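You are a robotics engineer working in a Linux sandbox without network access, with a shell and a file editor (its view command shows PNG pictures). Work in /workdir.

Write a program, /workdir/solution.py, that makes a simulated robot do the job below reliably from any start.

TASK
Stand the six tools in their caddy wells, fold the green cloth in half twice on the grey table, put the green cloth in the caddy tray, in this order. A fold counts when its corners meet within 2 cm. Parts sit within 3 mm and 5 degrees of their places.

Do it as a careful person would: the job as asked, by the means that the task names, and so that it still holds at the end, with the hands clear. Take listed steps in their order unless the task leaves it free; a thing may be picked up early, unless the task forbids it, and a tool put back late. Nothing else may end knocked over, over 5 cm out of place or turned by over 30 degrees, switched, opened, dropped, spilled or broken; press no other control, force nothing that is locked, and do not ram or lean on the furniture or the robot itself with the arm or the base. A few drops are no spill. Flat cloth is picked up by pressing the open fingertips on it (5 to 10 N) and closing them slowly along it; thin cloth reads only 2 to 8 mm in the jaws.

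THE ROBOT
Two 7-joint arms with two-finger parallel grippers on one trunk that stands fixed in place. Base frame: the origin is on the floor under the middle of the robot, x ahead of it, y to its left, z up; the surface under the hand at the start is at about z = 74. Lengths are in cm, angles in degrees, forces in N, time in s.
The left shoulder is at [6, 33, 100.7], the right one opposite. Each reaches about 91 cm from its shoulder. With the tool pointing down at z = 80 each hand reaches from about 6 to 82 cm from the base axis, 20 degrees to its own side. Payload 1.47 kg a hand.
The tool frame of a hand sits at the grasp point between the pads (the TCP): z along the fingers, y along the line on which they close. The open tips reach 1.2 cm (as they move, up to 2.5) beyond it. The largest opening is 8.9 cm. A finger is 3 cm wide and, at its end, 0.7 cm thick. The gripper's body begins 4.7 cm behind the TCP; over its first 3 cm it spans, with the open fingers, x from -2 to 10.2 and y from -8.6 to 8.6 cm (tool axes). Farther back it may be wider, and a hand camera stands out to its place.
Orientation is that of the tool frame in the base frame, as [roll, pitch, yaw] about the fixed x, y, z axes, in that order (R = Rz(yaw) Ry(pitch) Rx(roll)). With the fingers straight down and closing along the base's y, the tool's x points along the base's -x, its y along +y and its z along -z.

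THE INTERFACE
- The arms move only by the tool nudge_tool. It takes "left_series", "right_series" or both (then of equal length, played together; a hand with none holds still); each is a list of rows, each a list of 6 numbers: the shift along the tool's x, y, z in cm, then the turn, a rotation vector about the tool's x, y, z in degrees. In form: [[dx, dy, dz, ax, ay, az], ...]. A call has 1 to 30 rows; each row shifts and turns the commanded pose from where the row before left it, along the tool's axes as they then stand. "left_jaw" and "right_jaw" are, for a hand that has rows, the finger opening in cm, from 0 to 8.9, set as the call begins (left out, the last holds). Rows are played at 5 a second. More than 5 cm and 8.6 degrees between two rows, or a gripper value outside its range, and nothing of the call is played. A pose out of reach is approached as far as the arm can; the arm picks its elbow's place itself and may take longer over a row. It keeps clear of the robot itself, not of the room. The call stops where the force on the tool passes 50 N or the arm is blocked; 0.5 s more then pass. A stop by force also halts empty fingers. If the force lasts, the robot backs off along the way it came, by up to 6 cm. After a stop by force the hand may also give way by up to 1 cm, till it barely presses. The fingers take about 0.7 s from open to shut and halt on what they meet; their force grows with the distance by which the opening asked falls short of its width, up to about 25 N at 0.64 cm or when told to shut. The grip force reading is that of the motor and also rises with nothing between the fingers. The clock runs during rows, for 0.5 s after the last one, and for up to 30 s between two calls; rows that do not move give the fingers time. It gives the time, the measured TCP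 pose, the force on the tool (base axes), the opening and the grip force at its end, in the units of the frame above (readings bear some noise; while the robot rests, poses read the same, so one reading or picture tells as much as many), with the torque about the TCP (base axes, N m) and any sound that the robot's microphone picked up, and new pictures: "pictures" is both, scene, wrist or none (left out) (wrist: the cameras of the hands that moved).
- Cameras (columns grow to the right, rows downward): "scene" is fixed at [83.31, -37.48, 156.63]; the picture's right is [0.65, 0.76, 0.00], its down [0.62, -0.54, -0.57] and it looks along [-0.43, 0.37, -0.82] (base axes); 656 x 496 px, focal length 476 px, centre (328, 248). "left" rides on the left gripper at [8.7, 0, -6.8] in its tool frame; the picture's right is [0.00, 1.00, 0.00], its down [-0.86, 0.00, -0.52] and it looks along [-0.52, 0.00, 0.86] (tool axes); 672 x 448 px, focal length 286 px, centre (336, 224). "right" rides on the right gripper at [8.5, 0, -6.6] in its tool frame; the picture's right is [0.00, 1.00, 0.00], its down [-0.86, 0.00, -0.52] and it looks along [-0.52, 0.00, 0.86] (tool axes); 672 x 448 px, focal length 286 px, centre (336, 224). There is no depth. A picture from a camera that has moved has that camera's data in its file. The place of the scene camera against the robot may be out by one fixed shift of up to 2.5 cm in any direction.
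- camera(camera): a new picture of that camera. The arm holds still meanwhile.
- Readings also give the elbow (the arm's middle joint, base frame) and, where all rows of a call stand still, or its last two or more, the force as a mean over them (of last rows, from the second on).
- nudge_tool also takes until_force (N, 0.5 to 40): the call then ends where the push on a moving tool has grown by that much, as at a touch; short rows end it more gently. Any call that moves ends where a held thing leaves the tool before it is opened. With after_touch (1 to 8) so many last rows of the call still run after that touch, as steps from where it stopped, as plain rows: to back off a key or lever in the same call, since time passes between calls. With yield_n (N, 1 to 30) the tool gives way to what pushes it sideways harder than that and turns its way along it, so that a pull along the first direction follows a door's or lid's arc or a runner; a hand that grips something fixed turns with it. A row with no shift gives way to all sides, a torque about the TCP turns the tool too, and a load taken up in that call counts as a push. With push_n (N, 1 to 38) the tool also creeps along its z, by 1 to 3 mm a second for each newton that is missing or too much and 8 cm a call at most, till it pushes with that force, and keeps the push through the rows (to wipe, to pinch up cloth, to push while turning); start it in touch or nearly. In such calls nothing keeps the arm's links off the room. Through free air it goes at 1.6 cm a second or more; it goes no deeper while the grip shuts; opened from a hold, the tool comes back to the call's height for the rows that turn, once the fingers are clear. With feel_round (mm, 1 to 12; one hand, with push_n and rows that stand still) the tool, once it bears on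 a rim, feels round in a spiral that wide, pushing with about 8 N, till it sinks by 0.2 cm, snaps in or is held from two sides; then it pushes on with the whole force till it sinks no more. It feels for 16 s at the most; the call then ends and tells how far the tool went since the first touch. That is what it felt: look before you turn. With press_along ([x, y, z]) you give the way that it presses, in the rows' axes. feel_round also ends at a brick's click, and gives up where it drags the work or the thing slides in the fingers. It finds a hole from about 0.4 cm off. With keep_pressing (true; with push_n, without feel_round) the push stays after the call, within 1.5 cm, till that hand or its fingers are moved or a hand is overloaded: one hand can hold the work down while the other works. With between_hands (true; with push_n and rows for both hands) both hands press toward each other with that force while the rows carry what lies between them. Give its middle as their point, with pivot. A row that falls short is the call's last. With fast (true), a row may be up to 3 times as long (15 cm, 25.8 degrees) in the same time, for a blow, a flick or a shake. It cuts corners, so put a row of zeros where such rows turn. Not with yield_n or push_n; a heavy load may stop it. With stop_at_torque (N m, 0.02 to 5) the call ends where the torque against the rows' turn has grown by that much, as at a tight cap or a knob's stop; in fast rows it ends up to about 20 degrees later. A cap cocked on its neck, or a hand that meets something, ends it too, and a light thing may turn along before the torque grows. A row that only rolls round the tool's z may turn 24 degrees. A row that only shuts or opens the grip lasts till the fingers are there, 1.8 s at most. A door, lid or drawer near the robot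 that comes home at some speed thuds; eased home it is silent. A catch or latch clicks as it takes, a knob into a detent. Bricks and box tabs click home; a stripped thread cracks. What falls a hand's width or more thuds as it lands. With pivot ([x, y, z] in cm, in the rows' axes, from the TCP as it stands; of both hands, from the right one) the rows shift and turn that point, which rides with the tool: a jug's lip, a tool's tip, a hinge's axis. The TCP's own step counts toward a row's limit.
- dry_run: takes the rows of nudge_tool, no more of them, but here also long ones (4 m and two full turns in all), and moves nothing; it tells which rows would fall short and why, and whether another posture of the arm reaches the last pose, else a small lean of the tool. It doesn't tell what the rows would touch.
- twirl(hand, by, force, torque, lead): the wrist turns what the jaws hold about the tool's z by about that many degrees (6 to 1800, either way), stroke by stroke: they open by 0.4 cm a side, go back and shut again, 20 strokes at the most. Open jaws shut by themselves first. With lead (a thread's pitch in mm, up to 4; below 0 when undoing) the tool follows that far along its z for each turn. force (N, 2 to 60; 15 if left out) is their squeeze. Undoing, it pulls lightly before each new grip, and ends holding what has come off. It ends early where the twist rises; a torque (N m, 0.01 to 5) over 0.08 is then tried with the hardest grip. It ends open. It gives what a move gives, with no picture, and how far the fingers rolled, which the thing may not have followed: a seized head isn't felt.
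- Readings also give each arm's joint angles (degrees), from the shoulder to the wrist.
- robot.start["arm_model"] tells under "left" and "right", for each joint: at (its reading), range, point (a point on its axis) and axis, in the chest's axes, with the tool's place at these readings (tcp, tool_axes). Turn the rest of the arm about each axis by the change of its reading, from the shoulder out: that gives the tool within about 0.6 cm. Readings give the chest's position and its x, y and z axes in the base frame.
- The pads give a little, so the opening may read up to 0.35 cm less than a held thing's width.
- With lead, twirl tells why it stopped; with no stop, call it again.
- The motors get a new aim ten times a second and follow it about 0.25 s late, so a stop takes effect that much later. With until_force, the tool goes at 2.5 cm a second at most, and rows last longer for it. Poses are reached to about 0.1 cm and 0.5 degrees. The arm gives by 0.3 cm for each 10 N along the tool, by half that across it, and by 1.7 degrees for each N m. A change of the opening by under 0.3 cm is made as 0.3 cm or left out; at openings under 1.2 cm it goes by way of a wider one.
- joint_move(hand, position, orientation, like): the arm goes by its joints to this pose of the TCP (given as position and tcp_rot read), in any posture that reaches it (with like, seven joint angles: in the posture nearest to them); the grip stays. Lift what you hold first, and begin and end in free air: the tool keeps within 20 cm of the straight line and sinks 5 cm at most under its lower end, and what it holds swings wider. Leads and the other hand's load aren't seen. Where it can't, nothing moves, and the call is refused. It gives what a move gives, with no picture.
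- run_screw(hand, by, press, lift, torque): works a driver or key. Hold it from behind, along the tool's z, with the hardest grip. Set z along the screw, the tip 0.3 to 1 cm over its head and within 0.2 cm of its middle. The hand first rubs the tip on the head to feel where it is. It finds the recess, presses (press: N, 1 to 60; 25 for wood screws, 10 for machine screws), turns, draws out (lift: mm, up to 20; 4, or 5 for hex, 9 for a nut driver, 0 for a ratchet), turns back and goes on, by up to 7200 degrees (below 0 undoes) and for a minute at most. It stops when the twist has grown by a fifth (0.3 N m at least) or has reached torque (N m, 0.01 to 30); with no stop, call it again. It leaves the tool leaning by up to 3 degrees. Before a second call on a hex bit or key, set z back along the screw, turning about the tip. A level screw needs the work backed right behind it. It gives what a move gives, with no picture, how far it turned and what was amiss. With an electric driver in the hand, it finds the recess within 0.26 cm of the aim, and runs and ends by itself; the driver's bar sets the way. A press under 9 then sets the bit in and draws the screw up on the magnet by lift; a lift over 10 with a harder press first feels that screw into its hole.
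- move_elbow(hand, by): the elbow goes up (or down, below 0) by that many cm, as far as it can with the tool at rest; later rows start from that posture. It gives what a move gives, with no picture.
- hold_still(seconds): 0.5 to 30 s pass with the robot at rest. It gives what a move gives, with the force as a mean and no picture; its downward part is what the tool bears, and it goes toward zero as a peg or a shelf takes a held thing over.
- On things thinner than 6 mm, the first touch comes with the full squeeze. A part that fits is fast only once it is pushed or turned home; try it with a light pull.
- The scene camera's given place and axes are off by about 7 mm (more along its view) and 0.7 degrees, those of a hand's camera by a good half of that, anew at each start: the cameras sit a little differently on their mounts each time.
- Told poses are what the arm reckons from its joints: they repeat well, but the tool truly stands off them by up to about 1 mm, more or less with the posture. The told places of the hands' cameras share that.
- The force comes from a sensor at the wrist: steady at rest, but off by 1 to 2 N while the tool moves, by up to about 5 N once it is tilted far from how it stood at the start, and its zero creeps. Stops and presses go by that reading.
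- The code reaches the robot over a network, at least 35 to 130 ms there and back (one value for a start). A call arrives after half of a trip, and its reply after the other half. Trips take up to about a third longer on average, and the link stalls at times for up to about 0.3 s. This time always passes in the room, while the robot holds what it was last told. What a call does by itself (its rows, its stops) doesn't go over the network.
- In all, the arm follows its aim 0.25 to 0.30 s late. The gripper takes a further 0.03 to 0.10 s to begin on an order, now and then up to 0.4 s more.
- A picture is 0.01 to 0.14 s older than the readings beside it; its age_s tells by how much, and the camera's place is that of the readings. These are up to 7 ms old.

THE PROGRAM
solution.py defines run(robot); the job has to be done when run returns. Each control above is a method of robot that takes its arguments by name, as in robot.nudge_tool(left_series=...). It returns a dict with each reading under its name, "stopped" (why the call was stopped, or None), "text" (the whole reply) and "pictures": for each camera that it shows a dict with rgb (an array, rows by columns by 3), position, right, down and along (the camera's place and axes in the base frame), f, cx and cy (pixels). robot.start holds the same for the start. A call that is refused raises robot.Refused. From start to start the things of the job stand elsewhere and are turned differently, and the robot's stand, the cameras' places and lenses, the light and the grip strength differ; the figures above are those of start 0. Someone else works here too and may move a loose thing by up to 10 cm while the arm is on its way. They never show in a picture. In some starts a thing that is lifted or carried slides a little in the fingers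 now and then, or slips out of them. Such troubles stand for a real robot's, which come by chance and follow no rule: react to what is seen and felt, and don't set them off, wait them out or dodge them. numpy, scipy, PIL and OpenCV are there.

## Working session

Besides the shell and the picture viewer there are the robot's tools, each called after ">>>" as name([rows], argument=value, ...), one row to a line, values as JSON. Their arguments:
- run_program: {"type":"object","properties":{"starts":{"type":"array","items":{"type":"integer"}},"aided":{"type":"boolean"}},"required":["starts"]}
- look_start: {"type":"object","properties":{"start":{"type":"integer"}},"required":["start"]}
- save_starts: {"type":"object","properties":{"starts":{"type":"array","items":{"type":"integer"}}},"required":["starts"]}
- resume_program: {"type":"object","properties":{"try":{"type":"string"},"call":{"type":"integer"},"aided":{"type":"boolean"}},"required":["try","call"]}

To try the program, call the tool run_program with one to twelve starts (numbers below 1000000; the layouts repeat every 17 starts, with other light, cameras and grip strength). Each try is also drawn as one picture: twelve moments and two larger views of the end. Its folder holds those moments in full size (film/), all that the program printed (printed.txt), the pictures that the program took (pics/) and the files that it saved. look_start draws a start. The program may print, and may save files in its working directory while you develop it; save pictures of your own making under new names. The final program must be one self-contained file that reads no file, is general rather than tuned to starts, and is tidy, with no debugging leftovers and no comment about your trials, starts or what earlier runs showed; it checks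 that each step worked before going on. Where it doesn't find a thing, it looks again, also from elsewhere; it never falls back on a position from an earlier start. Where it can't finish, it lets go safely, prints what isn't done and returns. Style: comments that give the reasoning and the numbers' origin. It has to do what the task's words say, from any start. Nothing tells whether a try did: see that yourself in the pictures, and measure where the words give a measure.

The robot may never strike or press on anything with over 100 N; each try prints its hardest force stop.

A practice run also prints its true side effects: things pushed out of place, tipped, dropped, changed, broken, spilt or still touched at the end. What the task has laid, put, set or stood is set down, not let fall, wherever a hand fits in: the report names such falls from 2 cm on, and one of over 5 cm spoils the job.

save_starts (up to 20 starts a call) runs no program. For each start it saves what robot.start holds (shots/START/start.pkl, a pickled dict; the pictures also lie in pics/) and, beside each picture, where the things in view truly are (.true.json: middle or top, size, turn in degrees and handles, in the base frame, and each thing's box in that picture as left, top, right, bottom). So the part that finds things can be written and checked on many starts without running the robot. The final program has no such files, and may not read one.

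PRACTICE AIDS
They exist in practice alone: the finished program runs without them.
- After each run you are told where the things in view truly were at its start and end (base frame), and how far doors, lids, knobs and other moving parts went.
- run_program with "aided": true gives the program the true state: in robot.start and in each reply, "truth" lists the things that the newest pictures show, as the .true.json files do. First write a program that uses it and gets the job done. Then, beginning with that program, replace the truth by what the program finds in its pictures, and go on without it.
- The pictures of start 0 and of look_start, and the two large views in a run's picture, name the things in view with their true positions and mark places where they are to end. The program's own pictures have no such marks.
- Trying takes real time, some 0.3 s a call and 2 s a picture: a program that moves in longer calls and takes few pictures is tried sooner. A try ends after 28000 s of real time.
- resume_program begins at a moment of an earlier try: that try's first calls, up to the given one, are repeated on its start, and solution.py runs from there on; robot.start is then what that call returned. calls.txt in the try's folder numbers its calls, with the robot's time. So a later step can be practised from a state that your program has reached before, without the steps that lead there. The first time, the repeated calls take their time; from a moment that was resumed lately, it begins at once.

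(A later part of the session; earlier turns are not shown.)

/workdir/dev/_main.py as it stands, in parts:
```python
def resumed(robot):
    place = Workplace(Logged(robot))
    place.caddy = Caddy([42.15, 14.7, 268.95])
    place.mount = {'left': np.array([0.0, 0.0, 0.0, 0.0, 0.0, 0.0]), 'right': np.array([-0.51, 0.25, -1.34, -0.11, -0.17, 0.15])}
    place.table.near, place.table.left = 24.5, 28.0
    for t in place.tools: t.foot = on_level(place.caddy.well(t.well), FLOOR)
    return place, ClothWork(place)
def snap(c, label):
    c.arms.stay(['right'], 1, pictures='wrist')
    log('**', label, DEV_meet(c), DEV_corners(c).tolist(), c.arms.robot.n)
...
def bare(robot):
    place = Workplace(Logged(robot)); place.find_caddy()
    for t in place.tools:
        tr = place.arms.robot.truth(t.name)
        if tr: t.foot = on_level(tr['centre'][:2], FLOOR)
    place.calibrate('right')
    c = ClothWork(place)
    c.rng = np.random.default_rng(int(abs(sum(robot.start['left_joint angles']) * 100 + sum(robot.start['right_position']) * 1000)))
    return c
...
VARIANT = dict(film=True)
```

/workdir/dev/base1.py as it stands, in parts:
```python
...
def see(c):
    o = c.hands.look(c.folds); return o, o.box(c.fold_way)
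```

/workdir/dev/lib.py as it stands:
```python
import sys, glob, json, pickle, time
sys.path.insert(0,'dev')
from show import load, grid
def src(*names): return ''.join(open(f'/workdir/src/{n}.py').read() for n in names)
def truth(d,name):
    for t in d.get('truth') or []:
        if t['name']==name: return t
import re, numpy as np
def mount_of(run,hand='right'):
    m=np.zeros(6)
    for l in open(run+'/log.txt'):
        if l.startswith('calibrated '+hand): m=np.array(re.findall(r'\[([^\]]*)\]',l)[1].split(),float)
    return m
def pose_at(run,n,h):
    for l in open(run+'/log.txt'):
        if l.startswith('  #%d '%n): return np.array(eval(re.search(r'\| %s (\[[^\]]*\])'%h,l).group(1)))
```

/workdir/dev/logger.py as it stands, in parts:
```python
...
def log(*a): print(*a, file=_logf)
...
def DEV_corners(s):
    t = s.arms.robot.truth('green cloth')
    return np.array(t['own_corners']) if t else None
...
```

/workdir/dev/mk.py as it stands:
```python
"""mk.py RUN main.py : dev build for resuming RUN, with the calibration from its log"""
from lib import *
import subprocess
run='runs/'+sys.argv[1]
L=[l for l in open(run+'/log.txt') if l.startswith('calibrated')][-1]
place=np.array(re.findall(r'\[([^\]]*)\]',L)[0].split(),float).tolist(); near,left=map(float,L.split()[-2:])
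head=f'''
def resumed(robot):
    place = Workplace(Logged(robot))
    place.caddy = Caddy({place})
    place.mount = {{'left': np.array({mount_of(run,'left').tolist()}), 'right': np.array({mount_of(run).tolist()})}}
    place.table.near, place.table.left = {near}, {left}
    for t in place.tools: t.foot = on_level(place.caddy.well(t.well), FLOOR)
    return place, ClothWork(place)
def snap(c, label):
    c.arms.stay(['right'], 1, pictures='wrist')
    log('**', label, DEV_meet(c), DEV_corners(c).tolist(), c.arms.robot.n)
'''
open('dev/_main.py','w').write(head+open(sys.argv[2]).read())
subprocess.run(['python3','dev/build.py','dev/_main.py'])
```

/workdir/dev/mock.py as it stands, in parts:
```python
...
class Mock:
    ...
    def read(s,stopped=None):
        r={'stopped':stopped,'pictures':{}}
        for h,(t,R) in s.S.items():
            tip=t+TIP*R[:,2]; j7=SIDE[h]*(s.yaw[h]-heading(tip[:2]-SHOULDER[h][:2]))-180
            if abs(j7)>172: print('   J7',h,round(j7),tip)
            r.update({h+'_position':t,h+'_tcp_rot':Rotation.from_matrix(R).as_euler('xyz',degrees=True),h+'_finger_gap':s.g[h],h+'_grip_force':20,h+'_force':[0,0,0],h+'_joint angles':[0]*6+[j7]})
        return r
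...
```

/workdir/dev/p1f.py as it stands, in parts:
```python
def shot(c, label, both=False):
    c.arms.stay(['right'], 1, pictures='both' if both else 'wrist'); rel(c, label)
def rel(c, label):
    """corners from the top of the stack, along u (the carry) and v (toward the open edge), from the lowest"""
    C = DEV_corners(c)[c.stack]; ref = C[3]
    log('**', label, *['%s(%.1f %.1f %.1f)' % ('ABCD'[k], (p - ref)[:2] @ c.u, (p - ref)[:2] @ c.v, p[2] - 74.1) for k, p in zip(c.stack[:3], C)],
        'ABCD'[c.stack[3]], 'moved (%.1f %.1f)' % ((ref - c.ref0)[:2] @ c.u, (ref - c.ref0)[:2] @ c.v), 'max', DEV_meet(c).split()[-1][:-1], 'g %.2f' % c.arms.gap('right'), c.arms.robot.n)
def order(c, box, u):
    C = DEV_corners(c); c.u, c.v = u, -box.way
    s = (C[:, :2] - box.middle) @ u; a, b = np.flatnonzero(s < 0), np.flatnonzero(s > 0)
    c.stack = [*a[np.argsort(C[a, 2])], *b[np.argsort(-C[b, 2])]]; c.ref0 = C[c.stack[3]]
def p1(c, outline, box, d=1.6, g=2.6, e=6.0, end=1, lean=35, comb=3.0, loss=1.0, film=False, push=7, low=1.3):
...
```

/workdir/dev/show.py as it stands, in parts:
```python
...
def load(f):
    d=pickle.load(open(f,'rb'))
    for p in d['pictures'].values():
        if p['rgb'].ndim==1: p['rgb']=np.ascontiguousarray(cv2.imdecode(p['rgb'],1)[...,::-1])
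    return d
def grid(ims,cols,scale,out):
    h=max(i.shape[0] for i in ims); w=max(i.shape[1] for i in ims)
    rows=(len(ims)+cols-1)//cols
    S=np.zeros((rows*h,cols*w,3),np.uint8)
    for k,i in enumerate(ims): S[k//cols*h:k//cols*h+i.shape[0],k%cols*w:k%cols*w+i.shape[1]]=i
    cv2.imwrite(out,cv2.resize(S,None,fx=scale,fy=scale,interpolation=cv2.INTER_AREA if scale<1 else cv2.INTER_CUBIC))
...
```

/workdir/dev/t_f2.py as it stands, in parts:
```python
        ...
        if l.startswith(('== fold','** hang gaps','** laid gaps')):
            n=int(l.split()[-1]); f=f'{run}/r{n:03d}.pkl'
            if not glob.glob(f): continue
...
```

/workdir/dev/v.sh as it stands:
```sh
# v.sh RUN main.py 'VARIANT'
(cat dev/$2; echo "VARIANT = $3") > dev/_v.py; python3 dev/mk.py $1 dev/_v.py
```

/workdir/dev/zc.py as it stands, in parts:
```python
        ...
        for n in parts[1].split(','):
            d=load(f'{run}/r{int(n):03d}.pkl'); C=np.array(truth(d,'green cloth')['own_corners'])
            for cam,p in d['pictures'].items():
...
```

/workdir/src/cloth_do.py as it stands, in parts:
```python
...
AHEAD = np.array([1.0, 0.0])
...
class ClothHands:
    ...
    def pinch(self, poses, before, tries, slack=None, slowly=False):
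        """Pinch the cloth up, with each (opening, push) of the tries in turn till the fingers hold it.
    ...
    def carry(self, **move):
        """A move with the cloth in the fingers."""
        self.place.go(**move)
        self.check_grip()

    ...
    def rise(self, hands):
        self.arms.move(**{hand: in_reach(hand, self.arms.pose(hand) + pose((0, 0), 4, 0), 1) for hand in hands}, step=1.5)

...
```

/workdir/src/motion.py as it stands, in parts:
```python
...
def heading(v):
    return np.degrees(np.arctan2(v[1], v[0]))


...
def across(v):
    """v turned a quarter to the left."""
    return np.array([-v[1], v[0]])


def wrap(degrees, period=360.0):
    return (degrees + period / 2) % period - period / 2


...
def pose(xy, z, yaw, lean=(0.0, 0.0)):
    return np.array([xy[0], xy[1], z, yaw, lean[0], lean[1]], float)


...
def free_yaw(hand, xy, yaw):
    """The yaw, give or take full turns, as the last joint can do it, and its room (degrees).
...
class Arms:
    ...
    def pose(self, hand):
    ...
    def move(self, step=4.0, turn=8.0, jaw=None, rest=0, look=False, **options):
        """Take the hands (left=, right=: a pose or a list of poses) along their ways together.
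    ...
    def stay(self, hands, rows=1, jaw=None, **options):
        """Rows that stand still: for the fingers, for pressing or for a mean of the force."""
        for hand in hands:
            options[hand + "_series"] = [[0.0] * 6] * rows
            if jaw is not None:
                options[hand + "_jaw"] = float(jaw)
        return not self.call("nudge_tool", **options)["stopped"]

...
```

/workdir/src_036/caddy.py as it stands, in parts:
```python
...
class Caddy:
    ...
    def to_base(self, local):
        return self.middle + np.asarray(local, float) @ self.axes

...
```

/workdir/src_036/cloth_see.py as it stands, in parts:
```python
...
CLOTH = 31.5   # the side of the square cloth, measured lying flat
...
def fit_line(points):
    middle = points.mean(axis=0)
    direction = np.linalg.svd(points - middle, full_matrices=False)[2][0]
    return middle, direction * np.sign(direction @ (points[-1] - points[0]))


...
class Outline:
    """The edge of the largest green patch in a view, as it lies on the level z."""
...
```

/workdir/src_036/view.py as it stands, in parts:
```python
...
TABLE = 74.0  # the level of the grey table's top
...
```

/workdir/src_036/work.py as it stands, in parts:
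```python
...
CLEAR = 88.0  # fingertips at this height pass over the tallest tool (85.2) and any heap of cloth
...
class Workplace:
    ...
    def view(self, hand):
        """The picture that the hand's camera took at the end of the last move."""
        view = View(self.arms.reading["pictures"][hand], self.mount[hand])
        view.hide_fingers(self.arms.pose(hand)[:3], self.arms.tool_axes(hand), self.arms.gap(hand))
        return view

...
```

View /workdir/viz/a.png

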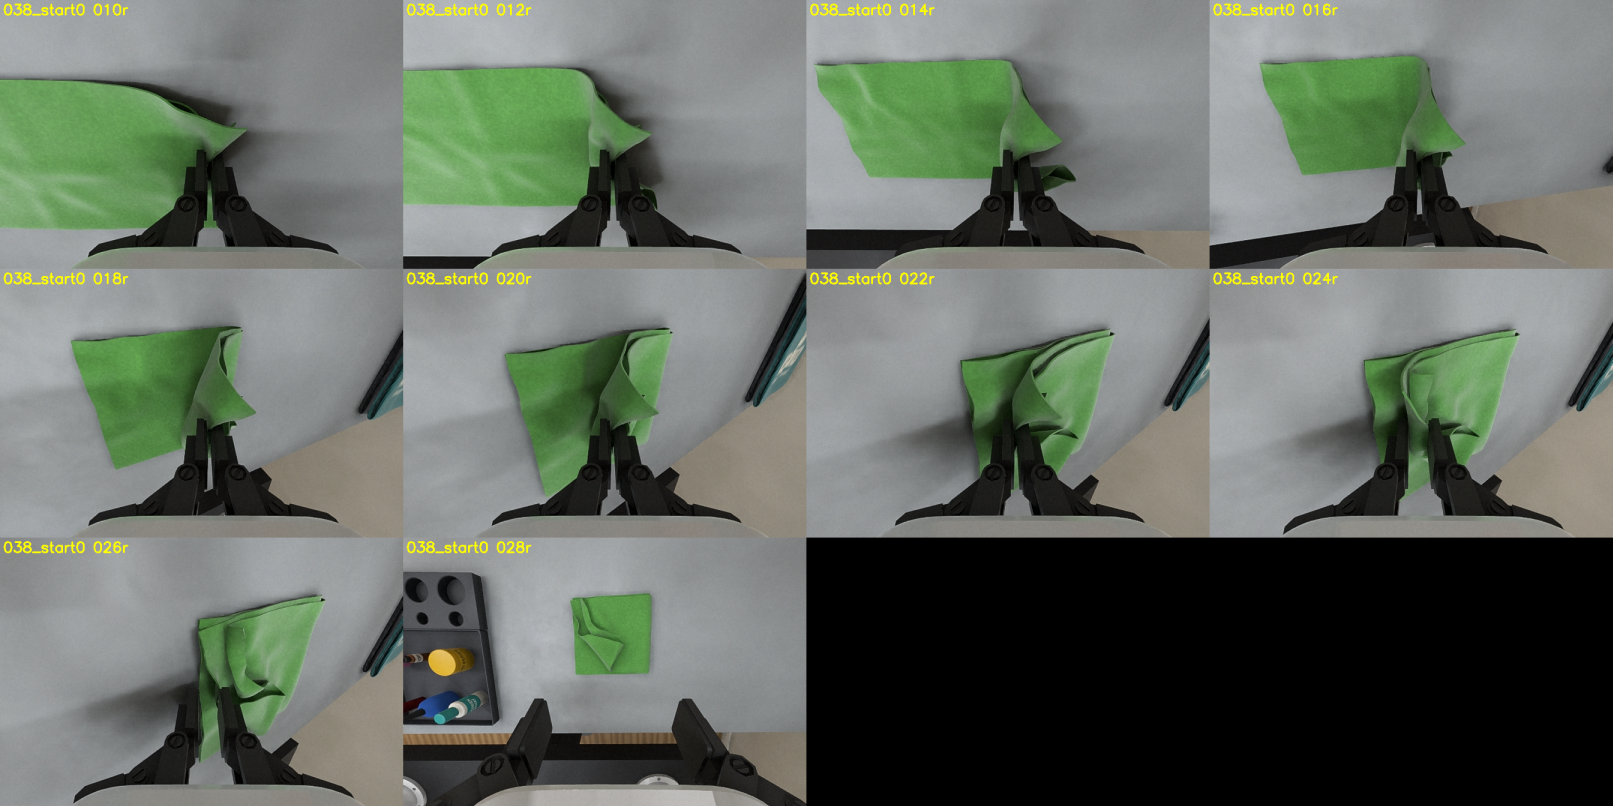

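```bash
cd /workdir && cat > dev/crop.py <<'E'
"""crop.py cols scale run:calls[:cams] ... : crop round the green"""
from lib import *
import os
ims=[]; S=int(os.environ.get('S',400))
for a in sys.argv[2:]:
    parts=a.split(':')+['','']
    for run in sorted(glob.glob('runs/'+parts[0])):
        if parts[1].startswith('@'): sel=[int(l.split()[-1]) for l in open(run+'/log.txt') if l.startswith('** '+parts[1][1:])]
        else: sel=[n for t in parts[1].split(',') for n in range(int(t.partition('-')[0]),int(t.partition('-')[2] or t)+1)]
        for n in sel:
            if not glob.glob(f'{run}/r{n:03d}.pkl'): continue
            d=load(f'{run}/r{n:03d}.pkl')
            for cam,p in d['pictures'].items():
                if cam[0] not in (parts[2] or 'r'): continue
                f=cv2.GaussianBlur(p['rgb'].astype(np.float32)/255,(0,0),1); m=((f[...,1]-np.maximum(f[...,0],f[...,2]))/(f[...,1]+.12)>0.2).astype(np.uint8)
                m=cv2.morphologyEx(m,cv2.MORPH_OPEN,np.ones((5,5)))
                if not m.any(): continue
                x,y,w,h=cv2.boundingRect(m); r=max(w,h)*0.56; s=S/2/r
                M=np.array([[s,0,S/2-s*(x+w/2)],[0,s,S/2-s*(y+h/2)]])
                im=cv2.warpAffine(np.ascontiguousarray(p['rgb'][...,::-1]),M,(S,S),flags=cv2.INTER_CUBIC); im=np.clip(im*1.25,0,255).astype(np.uint8)
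                t=truth(d,'green cloth')
                if t:
                    for j,C in enumerate(np.array(t['own_corners'])):
                        v=C-p['position']; q=np.array([p['cx'],p['cy']])+p['f']*np.array([v@p['right'],v@p['down']])/(v@p['along']); q=M@np.r_[q,1]
                        cv2.circle(im,tuple(q.astype(int)),2,(0,0,255),-1); cv2.putText(im,'ABCD'[j],tuple((q+(4,-4)).astype(int)),0,0.4,(0,0,200),1)
                cv2.putText(im,run[5:8]+' s'+run[14:]+' #%d'%n+cam[0],(3,13),0,0.45,(0,0,0),1); ims.append(im)
grid(ims,int(sys.argv[1]),1,'viz/a.png'); print(len(ims))
E
python3 dev/crop.py 4 038_start0:20-28:rs
```

```text
Traceback (most recent call last):
  File "/workdir/dev/crop.py", line 15, in <module>
    f=cv2.GaussianBlur(p['rgb'].astype(np.float32)/255,(0,0),1); m=((f[...,1]-np.maximum(f[...,0],f[...,2]))/(f[...,1]+.12)>0.2).astype(np.uint8)
      ^^^
NameError: name 'cv2' is not defined
```

View /workdir/viz/a.png

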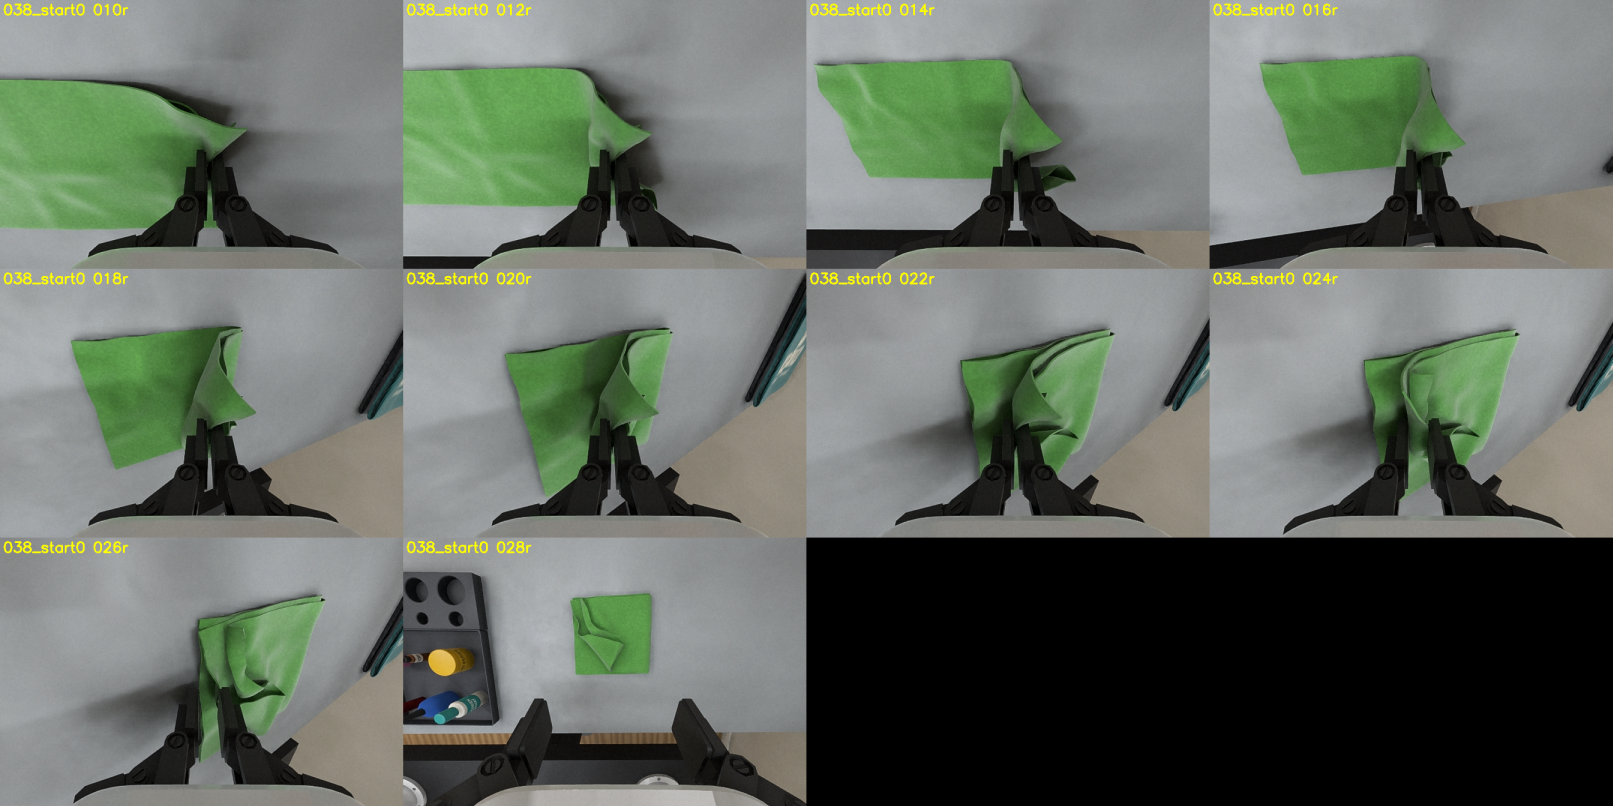

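```bash
cd /workdir && sed -i 's/^import os$/import os, cv2/' dev/crop.py && python3 dev/crop.py 4 038_start0:20-28:rs
```

```text
7
```

View /workdir/viz/a.png

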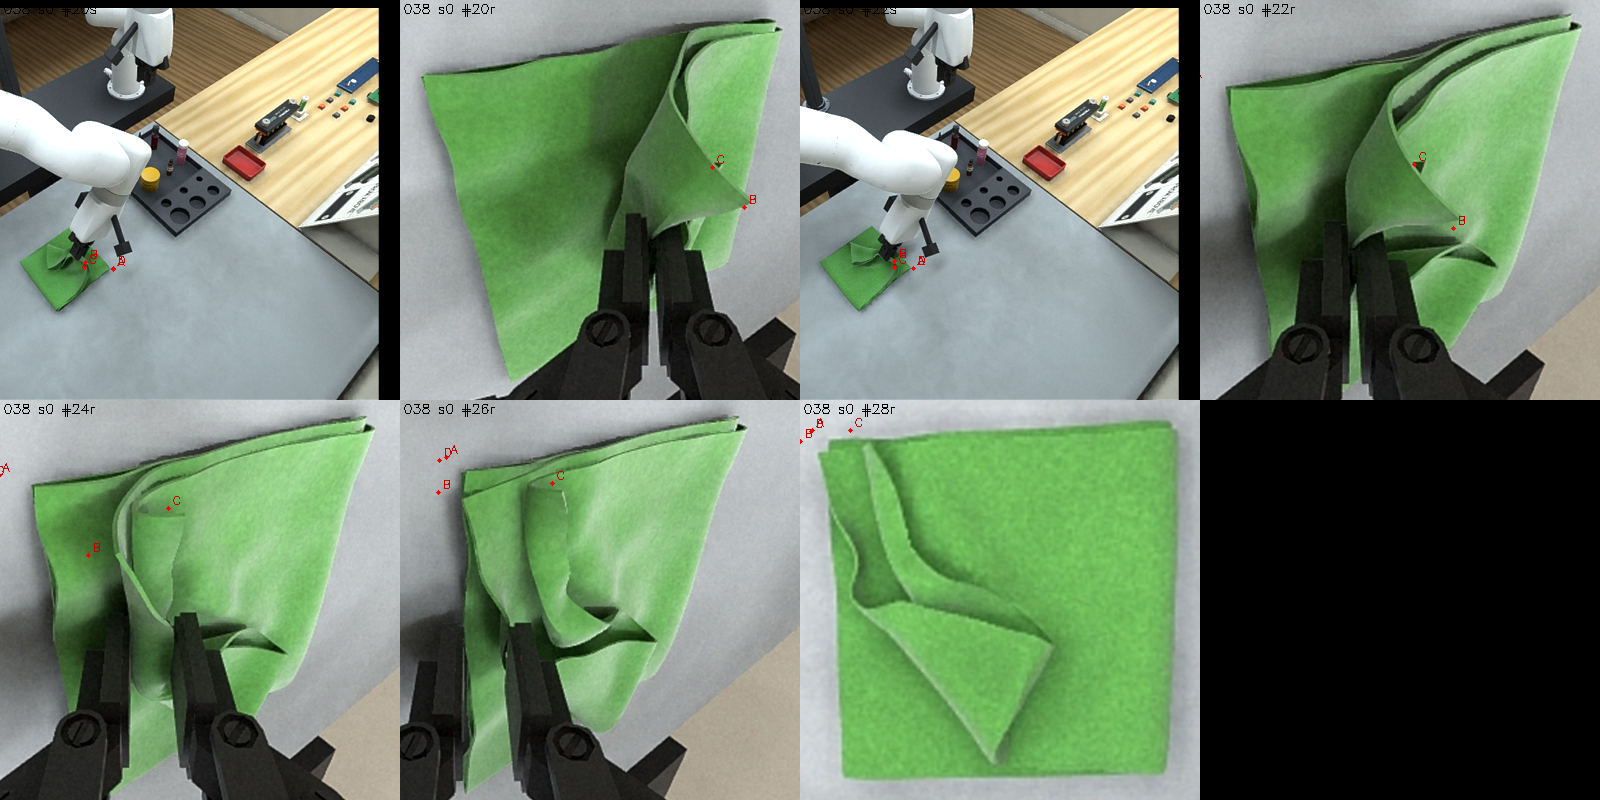

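```bash
cd /workdir && python3 - <<'E'
s=open('dev/p1f.py').read()
open('dev/base1.py','a').write(s[:s.index('def p1(')])
E
cat > dev/p4f.py <<'E'
def p4(c, outline, box, d=1.6, g=2.6, e=7.3, end=1, lean=10, loss=0.0, film=False, push=7, low=1.3, drag=8, wide=3.5):
    hands, arms = c.hands, c.arms
    u = end * across(box.way); order(c, box, -u); c.u = u; c.stack = [c.stack[k] for k in (1, 0, 3, 2)]; c.ref0 = DEV_corners(c)[c.stack[3]]; rel(c, 'fold1')
    at = -box.length / 2 + e
    edge = box.to_base((at, box.edge(1, end, at, 3)))
    point = edge - d * u; yaw = free_yaw('right', point, heading(box.way))[0]
    hands.pinch({'right': pose(point, TABLE, yaw)}, outline, [(g, push)], slowly=True)
    if film: shot(c, 'pinched')
    L = box.width / 2; flap = 2 * d; r = L - flap; H = 2 * L - flap + 0.7
    goal = edge - 8 * u
    def P(s, z, l=0): return pose(goal - s * u, TABLE + z, yaw, l * u)
    up = [P(-5, 6), P(0, 20), P(0, H + 2), P(-drag, H + 2)]
    down = [P(-drag + 1, H - 0.7), P(1, H - 2.7), P(4.5, H - 4), P(L + 3.5, H - L - 2.5)]
    hands.carry(right=up, step=3, rest=2)
    if film: shot(c, 'hang')
    hands.carry(right=down, step=2)
    if film: shot(c, 'down')
    hands.carry(right=P(L - 0.3 * r, 0.8 * r), step=2, rest=1, look=True); rel(c, 'back')
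    C = DEV_corners(c)[c.stack[2:], :2].mean(0)
    o = Outline(c.place.view('right'), TABLE + 0.25)
    along = (o.points - C) @ c.v; side = o.points[(along < -2) & (along > -13) & ((o.points - C) @ u > -3)]
    m, t = fit_line(side); t = t * np.sign(t @ c.v); turn = wrap(heading(t) - heading(c.v))
    log('** bottom', '%.1f' % ((C - goal) @ u), '%.1f' % ((C - goal) @ c.v - e), 'turn %.1f' % turn)
    goal, yaw = C - (e - 0.2) * t, yaw + turn; u = across(t) * np.sign(across(t) @ u); c.u, c.v = u, t; c.ref0 = DEV_corners(c)[c.stack[3]]
    hands.carry(right=[P(L - 0.6 * r + loss, 0.55 * r, lean), P(flap + 1 + loss, 3.5, lean), P(flap + loss, low, lean)], step=1.5, rest=1, look=True); rel(c, 'laid')
    arms.stay(['right'], jaw=wide); hands.held = {}
    if film: shot(c, 'open')
    hands.rise(['right'])
    hands.where = goal - L / 2 * u; c.folds, c.fold_way = 2, -u
    o, b = see(c); rel(c, 'fold2 %.1f %.1f' % (b.length, b.width))
    return o, b
def run(robot):
    place, c = resumed(robot); c.folds, c.fold_way = 1, -AHEAD; c.hands.where = np.array([47, c.hands.line - 17])
    try:
        o, box = see(c); p4(c, o, box, **VARIANT)
    except (Setback, GiveUp) as e: log('SETBACK', e)
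E
cat dev/base1.py dev/p4f.py > dev/x.py; bash dev/v.sh 037_start0 x.py "dict(film=True)"
```

```text
1941 lines
```

>>> resume_program(try="037_start0", call=101, aided=true)

```text
start 0: the program ran to its end; ended at 296 s after 20 calls; force stops 0; side effects: none; picture: runs/039_start0/film.png
truly, at the start (base frame, cm): putty pot middle [41.5, 10.2, 76.9], turned -91.0 degrees; lens fluid bottle middle [42.1, 17.2, 77.4], turned -91.0 degrees; air blower middle [32.6, 14.3, 79.8], turned -91.0 degrees; red lens brush middle [32.2, 20.8, 78.8], turned -91.0 degrees; screen spray middle [33.0, 7.6, 79.5], turned -91.0 degrees; swab tube middle [41.2, 22.5, 78.5], turned -91.0 degrees; green cloth middle [52.0, -23.1, 75.6], its own corners [[56.9, -13.6, 74.1], [49.6, -18.9, 74.1], [45.6, -36.6, 74.1], [61.5, -19.9, 74.1]], 27% lying open; grey table top [63.5, -37.2, 74.0], turned -90.0 degrees; caddy tray top [37.4, 14.8, 74.4], turned -91.0 degrees; cleaning caddy middle [42.4, 14.7, 75.2], turned -91.0 degrees; thumb nut middle [51.3, 44.2, 83.6], turned -90.0 degrees; scrap tray middle [53.5, 35.5, 75.2], turned -90.0 degrees; battery cell middle [51.3, 47.1, 78.1], turned -90.0 degrees; contact lid middle [51.3, 50.5, 82.2], turned -90.0 degrees; cell frame middle [51.3, 50.5, 81.0], turned -90.0 degrees; scorched cell middle [51.3, 49.4, 78.1], turned -90.0 degrees
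truly, at the end (base frame, cm): putty pot middle [41.5, 10.2, 76.9], turned -91.0 degrees; lens fluid bottle middle [42.1, 17.2, 77.4], turned -91.0 degrees; air blower middle [32.6, 14.3, 79.8], turned -91.0 degrees; red lens brush middle [32.2, 20.8, 78.8], turned -91.0 degrees; screen spray middle [33.0, 7.6, 79.5], turned -91.0 degrees; swab tube middle [41.2, 22.5, 78.5], turned -91.0 degrees; green cloth middle [48.1, -32.0, 74.6], its own corners [[57.7, -37.7, 74.7], [55.7, -38.5, 75.2], [55.1, -38.3, 74.3], [55.1, -40.2, 74.5]], 28% lying open; grey table top [63.5, -37.2, 74.0], turned -90.0 degrees; caddy tray top [37.4, 14.8, 74.4], turned -91.0 degrees; cleaning caddy middle [42.4, 14.7, 75.2], turned -91.0 degrees; thumb nut middle [51.3, 44.2, 83.6], turned -90.0 degrees; scrap tray middle [53.5, 35.5, 75.2], turned -90.0 degrees
```

```bash
cd /workdir; grep -E '^\*\*|SETB|GRIP' runs/039_start0/log.txt; python3 dev/crop.py 4 039_start0:9-30:r
```

```text
** fold1 B(31.4 0.1 0.5) C(31.6 0.0 0.0) D(0.1 -0.1 0.0) A moved (0.0 0.0) max 31.6 g 8.87 1
  GRIP 2.6 7 0.65
** pinched B(31.3 -0.9 1.3) C(31.0 -1.3 0.5) D(-0.1 -0.1 0.0) A moved (1.1 0.3) max 31.4 g 0.56 10
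** hang B(3.0 -4.4 31.8) C(2.8 -5.1 31.0) D(0.2 -2.0 2.0) A moved (31.7 3.2) max 30.0 g 0.56 12
** down B(-18.2 -5.0 11.6) C(-18.4 -5.6 10.8) D(2.4 -2.6 0.3) A moved (25.3 4.3) max 23.6 g 0.56 14
** back B(-10.3 -6.0 10.4) C(-10.5 -6.6 9.5) D(2.4 -2.6 0.3) A moved (25.3 4.3) max 16.5 g 0.44 15
** bottom 2.9 2.6 turn 7.4
** laid B(0.4 -2.7 1.3) C(-0.0 -3.0 0.6) D(2.1 -3.0 0.4) A moved (0.0 0.1) max 3.7 g 0.41 16
** open B(0.5 -2.2 1.1) C(0.2 -2.7 0.2) D(2.1 -2.9 0.4) A moved (0.0 0.1) max 3.6 g 3.52 18
** fold2 16.7 16.8 B(0.5 -2.1 1.1) C(0.2 -2.7 0.2) D(2.1 -2.9 0.4) A moved (0.0 0.1) max 3.6 g 8.87 20
7
```

View /workdir/viz/a.png

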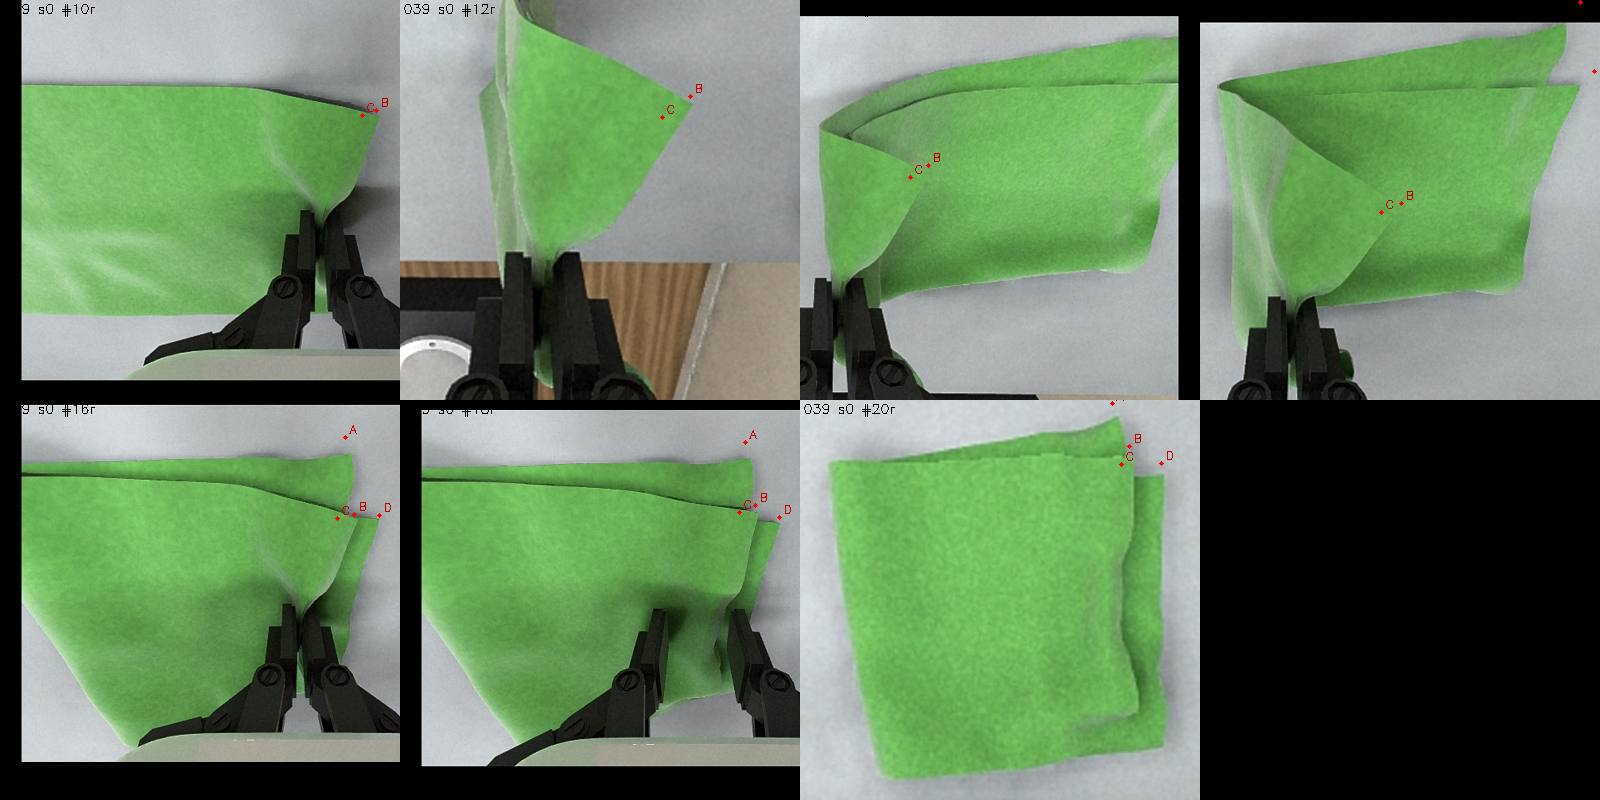

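```bash
cd /workdir && cat > dev/p1f.py <<'E'
def p1(c, outline, box, d=1.6, g=2.6, e=7.5, end=-1, lean=70, comb=3.0, loss=0.3, film=False, push=7, low=3.5, wide=1.5):
    hands, arms = c.hands, c.arms
    u = -end * across(box.way); order(c, box, u); rel(c, 'fold1')
    at = -box.length / 2 + e
    edge = box.to_base((at, box.edge(1, end, at, 3)))
    point = edge + d * u; yaw = free_yaw('right', point, heading(box.way))[0]
    hands.pinch({'right': pose(point, TABLE, yaw)}, outline, [(g, push)], slowly=True)
    shot(c, 'pinched')
    c.ref0 = DEV_corners(c)[c.stack[3]]; goal = DEV_corners(c)[c.stack[2:], :2].mean(0) - (e - 0.2) * c.v
    L = CLOTH / 2; mid = goal - L * u; flap = 2 * d; r = L - flap - loss
    def P(s, z, l): return pose(mid + s * u, TABLE + z, yaw, -l * u)
    path = [P(-r + 1, 4, 0), P(-0.45 * r, 0.68 * r, 0.25 * lean), P(0, 0.92 * r, 0.6 * lean), P(0.5 * r, 0.75 * r, 0.9 * lean), P(0.8 * r, 0.55 * r, lean), P(np.sqrt(r ** 2 - (low - 0.8) ** 2), low, lean)]
    if film:
        for k, p in enumerate(path):
            hands.carry(right=p, step=2)
            if k > 1: shot(c, 'path%d' % k)
    else:
        hands.carry(right=path, step=2, rest=1, look=True); rel(c, 'laid')
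    arms.stay(['right'], jaw=wide); hands.held = {}
    if film: shot(c, 'open')
    arms.move(right=arms.pose('right') + pose(comb * u, 0, 0), step=1)
    if film: shot(c, 'combed')
    arms.move(right=[arms.pose('right') + pose((0, 0), 5, 0), pose(goal, CLEAR + 2, yaw)], step=3)
    hands.where = mid + L / 2 * u; c.folds, c.fold_way = 2, -u
    o, b = see(c); rel(c, 'fold2 %.1f %.1f' % (b.length, b.width))
    return o, b
def run(robot):
    place, c = resumed(robot); c.folds, c.fold_way = 1, -AHEAD; c.hands.where = np.array([47, c.hands.line - 17])
    try:
        o, box = see(c); p1(c, o, box, **VARIANT)
    except (Setback, GiveUp) as e: log('SETBACK', e)
E
cat dev/base1.py dev/p1f.py > dev/x.py; bash dev/v.sh 037_start0 x.py "dict(film=True)"; grep -h -o '"name": "[^"]*shirt[^}]*' shots/0/pics/*scene*.true.json | cut -c1-330
```

```text
1936 lines
```

>>> resume_program(try="037_start0", call=101, aided=true)

```text
start 0: the program ran to its end; ended at 293 s after 26 calls; force stops 0; side effects: none; picture: runs/040_start0/film.png
truly, at the start (base frame, cm): putty pot middle [41.5, 10.2, 76.9], turned -91.0 degrees; lens fluid bottle middle [42.1, 17.2, 77.4], turned -91.0 degrees; air blower middle [32.6, 14.3, 79.8], turned -91.0 degrees; red lens brush middle [32.2, 20.8, 78.8], turned -91.0 degrees; screen spray middle [33.0, 7.6, 79.5], turned -91.0 degrees; swab tube middle [41.2, 22.5, 78.5], turned -91.0 degrees; green cloth middle [52.0, -23.1, 75.6], its own corners [[56.9, -13.6, 74.1], [49.6, -18.9, 74.1], [45.6, -36.6, 74.1], [61.5, -19.9, 74.1]], 27% lying open; grey table top [63.5, -37.2, 74.0], turned -90.0 degrees; caddy tray top [37.4, 14.8, 74.4], turned -91.0 degrees; cleaning caddy middle [42.4, 14.7, 75.2],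 turned -91.0 degrees; thumb nut middle [51.3, 44.2, 83.6], turned -90.0 degrees; scrap tray middle [53.5, 35.5, 75.2], turned -90.0 degrees; battery cell middle [51.3, 47.1, 78.1], turned -90.0 degrees; contact lid middle [51.3, 50.5, 82.2], turned -90.0 degrees; cell frame middle [51.3, 50.5, 81.0], turned -90.0 degrees; scorched cell middle [51.3, 49.4, 78.1], turned -90.0 degrees
truly, at the end (base frame, cm): putty pot middle [41.5, 10.2, 76.9], turned -91.0 degrees; lens fluid bottle middle [42.1, 17.2, 77.4], turned -91.0 degrees; air blower middle [32.6, 14.3, 79.8], turned -91.0 degrees; red lens brush middle [32.2, 20.8, 78.8], turned -91.0 degrees; screen spray middle [33.0, 7.6, 79.5], turned -91.0 degrees; swab tube middle [41.2, 22.5, 78.5], turned -91.0 degrees; green cloth middle [46.7, -33.2, 74.6], its own corners [[51.9, -42.3, 76.4], [53.6, -42.8, 74.6], [53.5, -43.1, 74.1], [56.7, -25.5, 74.1]], 33% lying open; grey table top [63.5, -37.2, 74.0], turned -90.0 degrees; caddy tray top [37.4, 14.8, 74.4], turned -91.0 degrees; cleaning caddy middle [42.4, 14.7, 75.2], turned -91.0 degrees; thumb nut middle [51.3, 44.2, 83.6], turned -90.0 degrees; scrap tray middle [53.5, 35.5, 75.2], turned -90.0 degrees
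```

```bash
cd /workdir; grep -E '^\*\*|SETB|GRIP' runs/040_start0/log.txt; python3 dev/crop.py 4 040_start0:9-30:r
```

```text
** fold1 D(-31.5 -0.1 0.0) A(-31.6 -0.0 0.2) B(-0.2 0.1 0.5) C moved (0.0 0.0) max 31.6 g 8.87 1
  GRIP 2.6 7 0.24
** pinched D(-31.3 -0.1 0.0) A(-31.7 -0.7 0.8) B(-0.3 0.1 0.5) C moved (-0.9 0.1) max 31.7 g 0.24 10
** path2 D(-24.5 1.6 0.1) A(-16.2 -0.5 13.0) B(-0.3 0.1 0.5) C moved (0.0 0.0) max 24.5 g 0.24 14
** path3 D(-20.7 3.0 0.0) A(-8.5 -0.2 9.7) B(-0.3 0.1 0.5) C moved (0.0 0.0) max 20.9 g 0.24 16
** path4 D(-18.4 3.3 0.0) A(-4.6 -0.4 7.3) B(-0.3 0.1 0.5) C moved (0.0 0.0) max 18.7 g 0.24 18
** path5 D(-17.6 3.3 0.0) A(-2.0 -0.6 3.9) B(-0.2 0.1 0.5) C moved (0.0 0.0) max 17.9 g 0.24 20
** open D(-17.6 3.4 0.0) A(-3.2 -0.6 4.6) B(-0.3 0.1 0.5) C moved (0.0 0.0) max 17.9 g 1.51 22
** combed D(-17.6 3.4 0.0) A(-0.8 -1.6 2.3) B(-0.3 0.1 0.5) C moved (0.0 0.0) max 17.9 g 1.51 24
** fold2 22.5 16.8 D(-17.6 3.4 0.0) A(-0.8 -1.6 2.3) B(-0.3 0.1 0.5) C moved (0.0 0.0) max 17.9 g 8.87 26
8
```

View /workdir/viz/a.png

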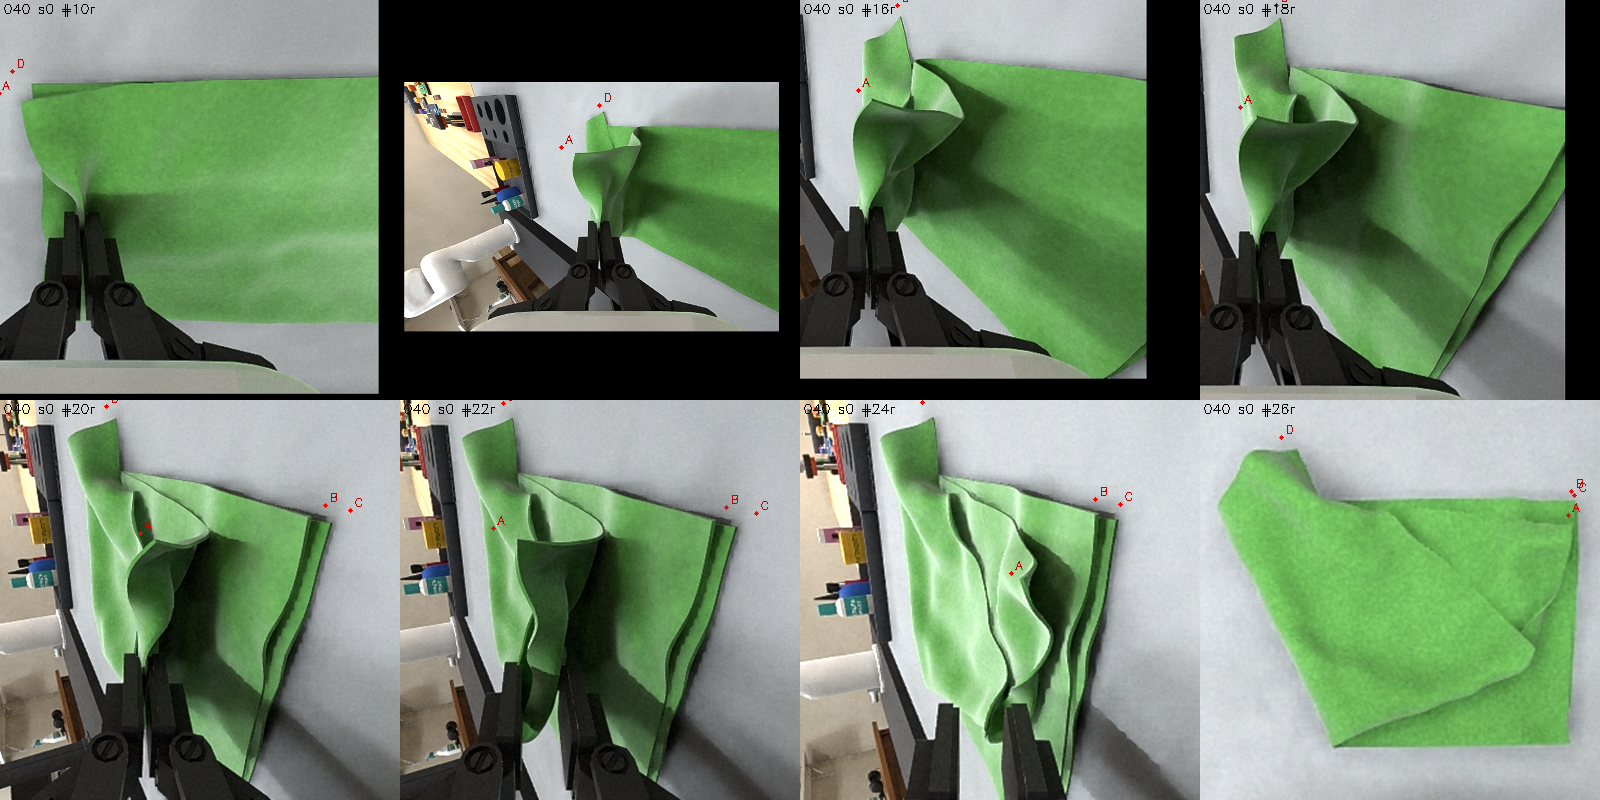

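```bash
cd /workdir && bash dev/v.sh 037_start0 x.py "dict(film=True, g=5.6, d=3.3, push=9)"
```

```text
1936 lines
```

>>> resume_program(try="037_start0", call=101, aided=true)

```text
start 0: the program ran to its end; ended at 304 s after 32 calls; force stops 0; side effects: none; picture: runs/041_start0/film.png
truly, at the start (base frame, cm): putty pot middle [41.5, 10.2, 76.9], turned -91.0 degrees; lens fluid bottle middle [42.1, 17.2, 77.4], turned -91.0 degrees; air blower middle [32.6, 14.3, 79.8], turned -91.0 degrees; red lens brush middle [32.2, 20.8, 78.8], turned -91.0 degrees; screen spray middle [33.0, 7.6, 79.5], turned -91.0 degrees; swab tube middle [41.2, 22.5, 78.5], turned -91.0 degrees; green cloth middle [52.0, -23.1, 75.6], its own corners [[56.9, -13.6, 74.1], [49.6, -18.9, 74.1], [45.6, -36.6, 74.1], [61.5, -19.9, 74.1]], 27% lying open; grey table top [63.5, -37.2, 74.0], turned -90.0 degrees; caddy tray top [37.4, 14.8, 74.4], turned -91.0 degrees; cleaning caddy middle [42.4, 14.7, 75.2], turned -91.0 degrees; thumb nut middle [51.3, 44.2, 83.6], turned -90.0 degrees; scrap tray middle [53.5, 35.5, 75.2], turned -90.0 degrees; battery cell middle [51.3, 47.1, 78.1], turned -90.0 degrees; contact lid middle [51.3, 50.5, 82.2], turned -90.0 degrees; cell frame middle [51.3, 50.5, 81.0], turned -90.0 degrees; scorched cell middle [51.3, 49.4, 78.1], turned -90.0 degrees
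truly, at the end (base frame, cm): putty pot middle [41.5, 10.2, 76.9], turned -91.0 degrees; lens fluid bottle middle [42.1, 17.2, 77.4], turned -91.0 degrees; air blower middle [32.6, 14.3, 79.8], turned -91.0 degrees; red lens brush middle [32.2, 20.8, 78.8], turned -91.0 degrees; screen spray middle [33.0, 7.6, 79.5], turned -91.0 degrees; swab tube middle [41.2, 22.5, 78.5], turned -91.0 degrees; green cloth middle [46.2, -33.8, 74.5], its own corners [[53.5, -41.0, 75.5], [53.7, -41.5, 74.6], [53.6, -41.8, 74.1], [53.4, -39.7, 75.8]], 26% lying open; grey table top [63.5, -37.2, 74.0], turned -90.0 degrees; caddy tray top [37.4, 14.8, 74.4], turned -91.0 degrees; cleaning caddy middle [42.4, 14.7, 75.2], turned -91.0 degrees; thumb nut middle [51.3, 44.2, 83.6], turned -90.0 degrees; scrap tray middle [53.5, 35.5, 75.2], turned -90.0 degrees
```

```bash
cd /workdir; grep -E '^\*\*|SETB|GRIP' runs/041_start0/log.txt; python3 dev/crop.py 4 041_start0:9-40:r
```

```text
** fold1 D(-31.5 -0.1 0.0) A(-31.6 -0.0 0.2) B(-0.2 0.1 0.5) C moved (0.0 0.0) max 31.6 g 8.87 1
  GRIP 5.6 9 0.65
** pinched D(-29.5 -3.5 0.2) A(-29.7 -1.7 1.6) B(-0.3 0.1 0.5) C moved (-2.2 0.2) max 29.8 g 0.41 16
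** path2 D(-18.7 -3.1 9.6) A(-17.6 -0.8 9.6) B(-0.3 0.1 0.5) C moved (0.0 0.0) max 21.3 g 0.41 20
** path3 D(-13.5 -2.7 8.8) A(-12.3 -0.6 7.9) B(-0.3 0.1 0.5) C moved (0.0 0.0) max 16.4 g 0.41 22
** path4 D(-10.5 -2.8 7.2) A(-9.4 -0.7 6.3) B(-0.3 0.1 0.5) C moved (0.0 0.0) max 13.1 g 0.41 24
** path5 D(-9.0 -2.7 6.0) A(-7.9 -0.8 5.4) B(-0.3 0.1 0.5) C moved (0.0 0.0) max 11.2 g 0.41 26
** open D(-7.4 -0.8 5.1) A(-6.4 -0.2 5.0) B(-0.3 0.1 0.5) C moved (0.0 0.0) max 9.0 g 1.48 28
** combed D(-4.3 -0.4 4.3) A(-3.4 -0.1 4.8) B(-0.3 0.1 0.5) C moved (0.0 0.0) max 6.1 g 1.48 30
** fold2 16.3 15.9 D(-2.1 -0.2 1.7) A(-0.8 -0.1 1.4) B(-0.3 0.1 0.5) C moved (0.0 0.0) max 2.7 g 8.84 32
8
```

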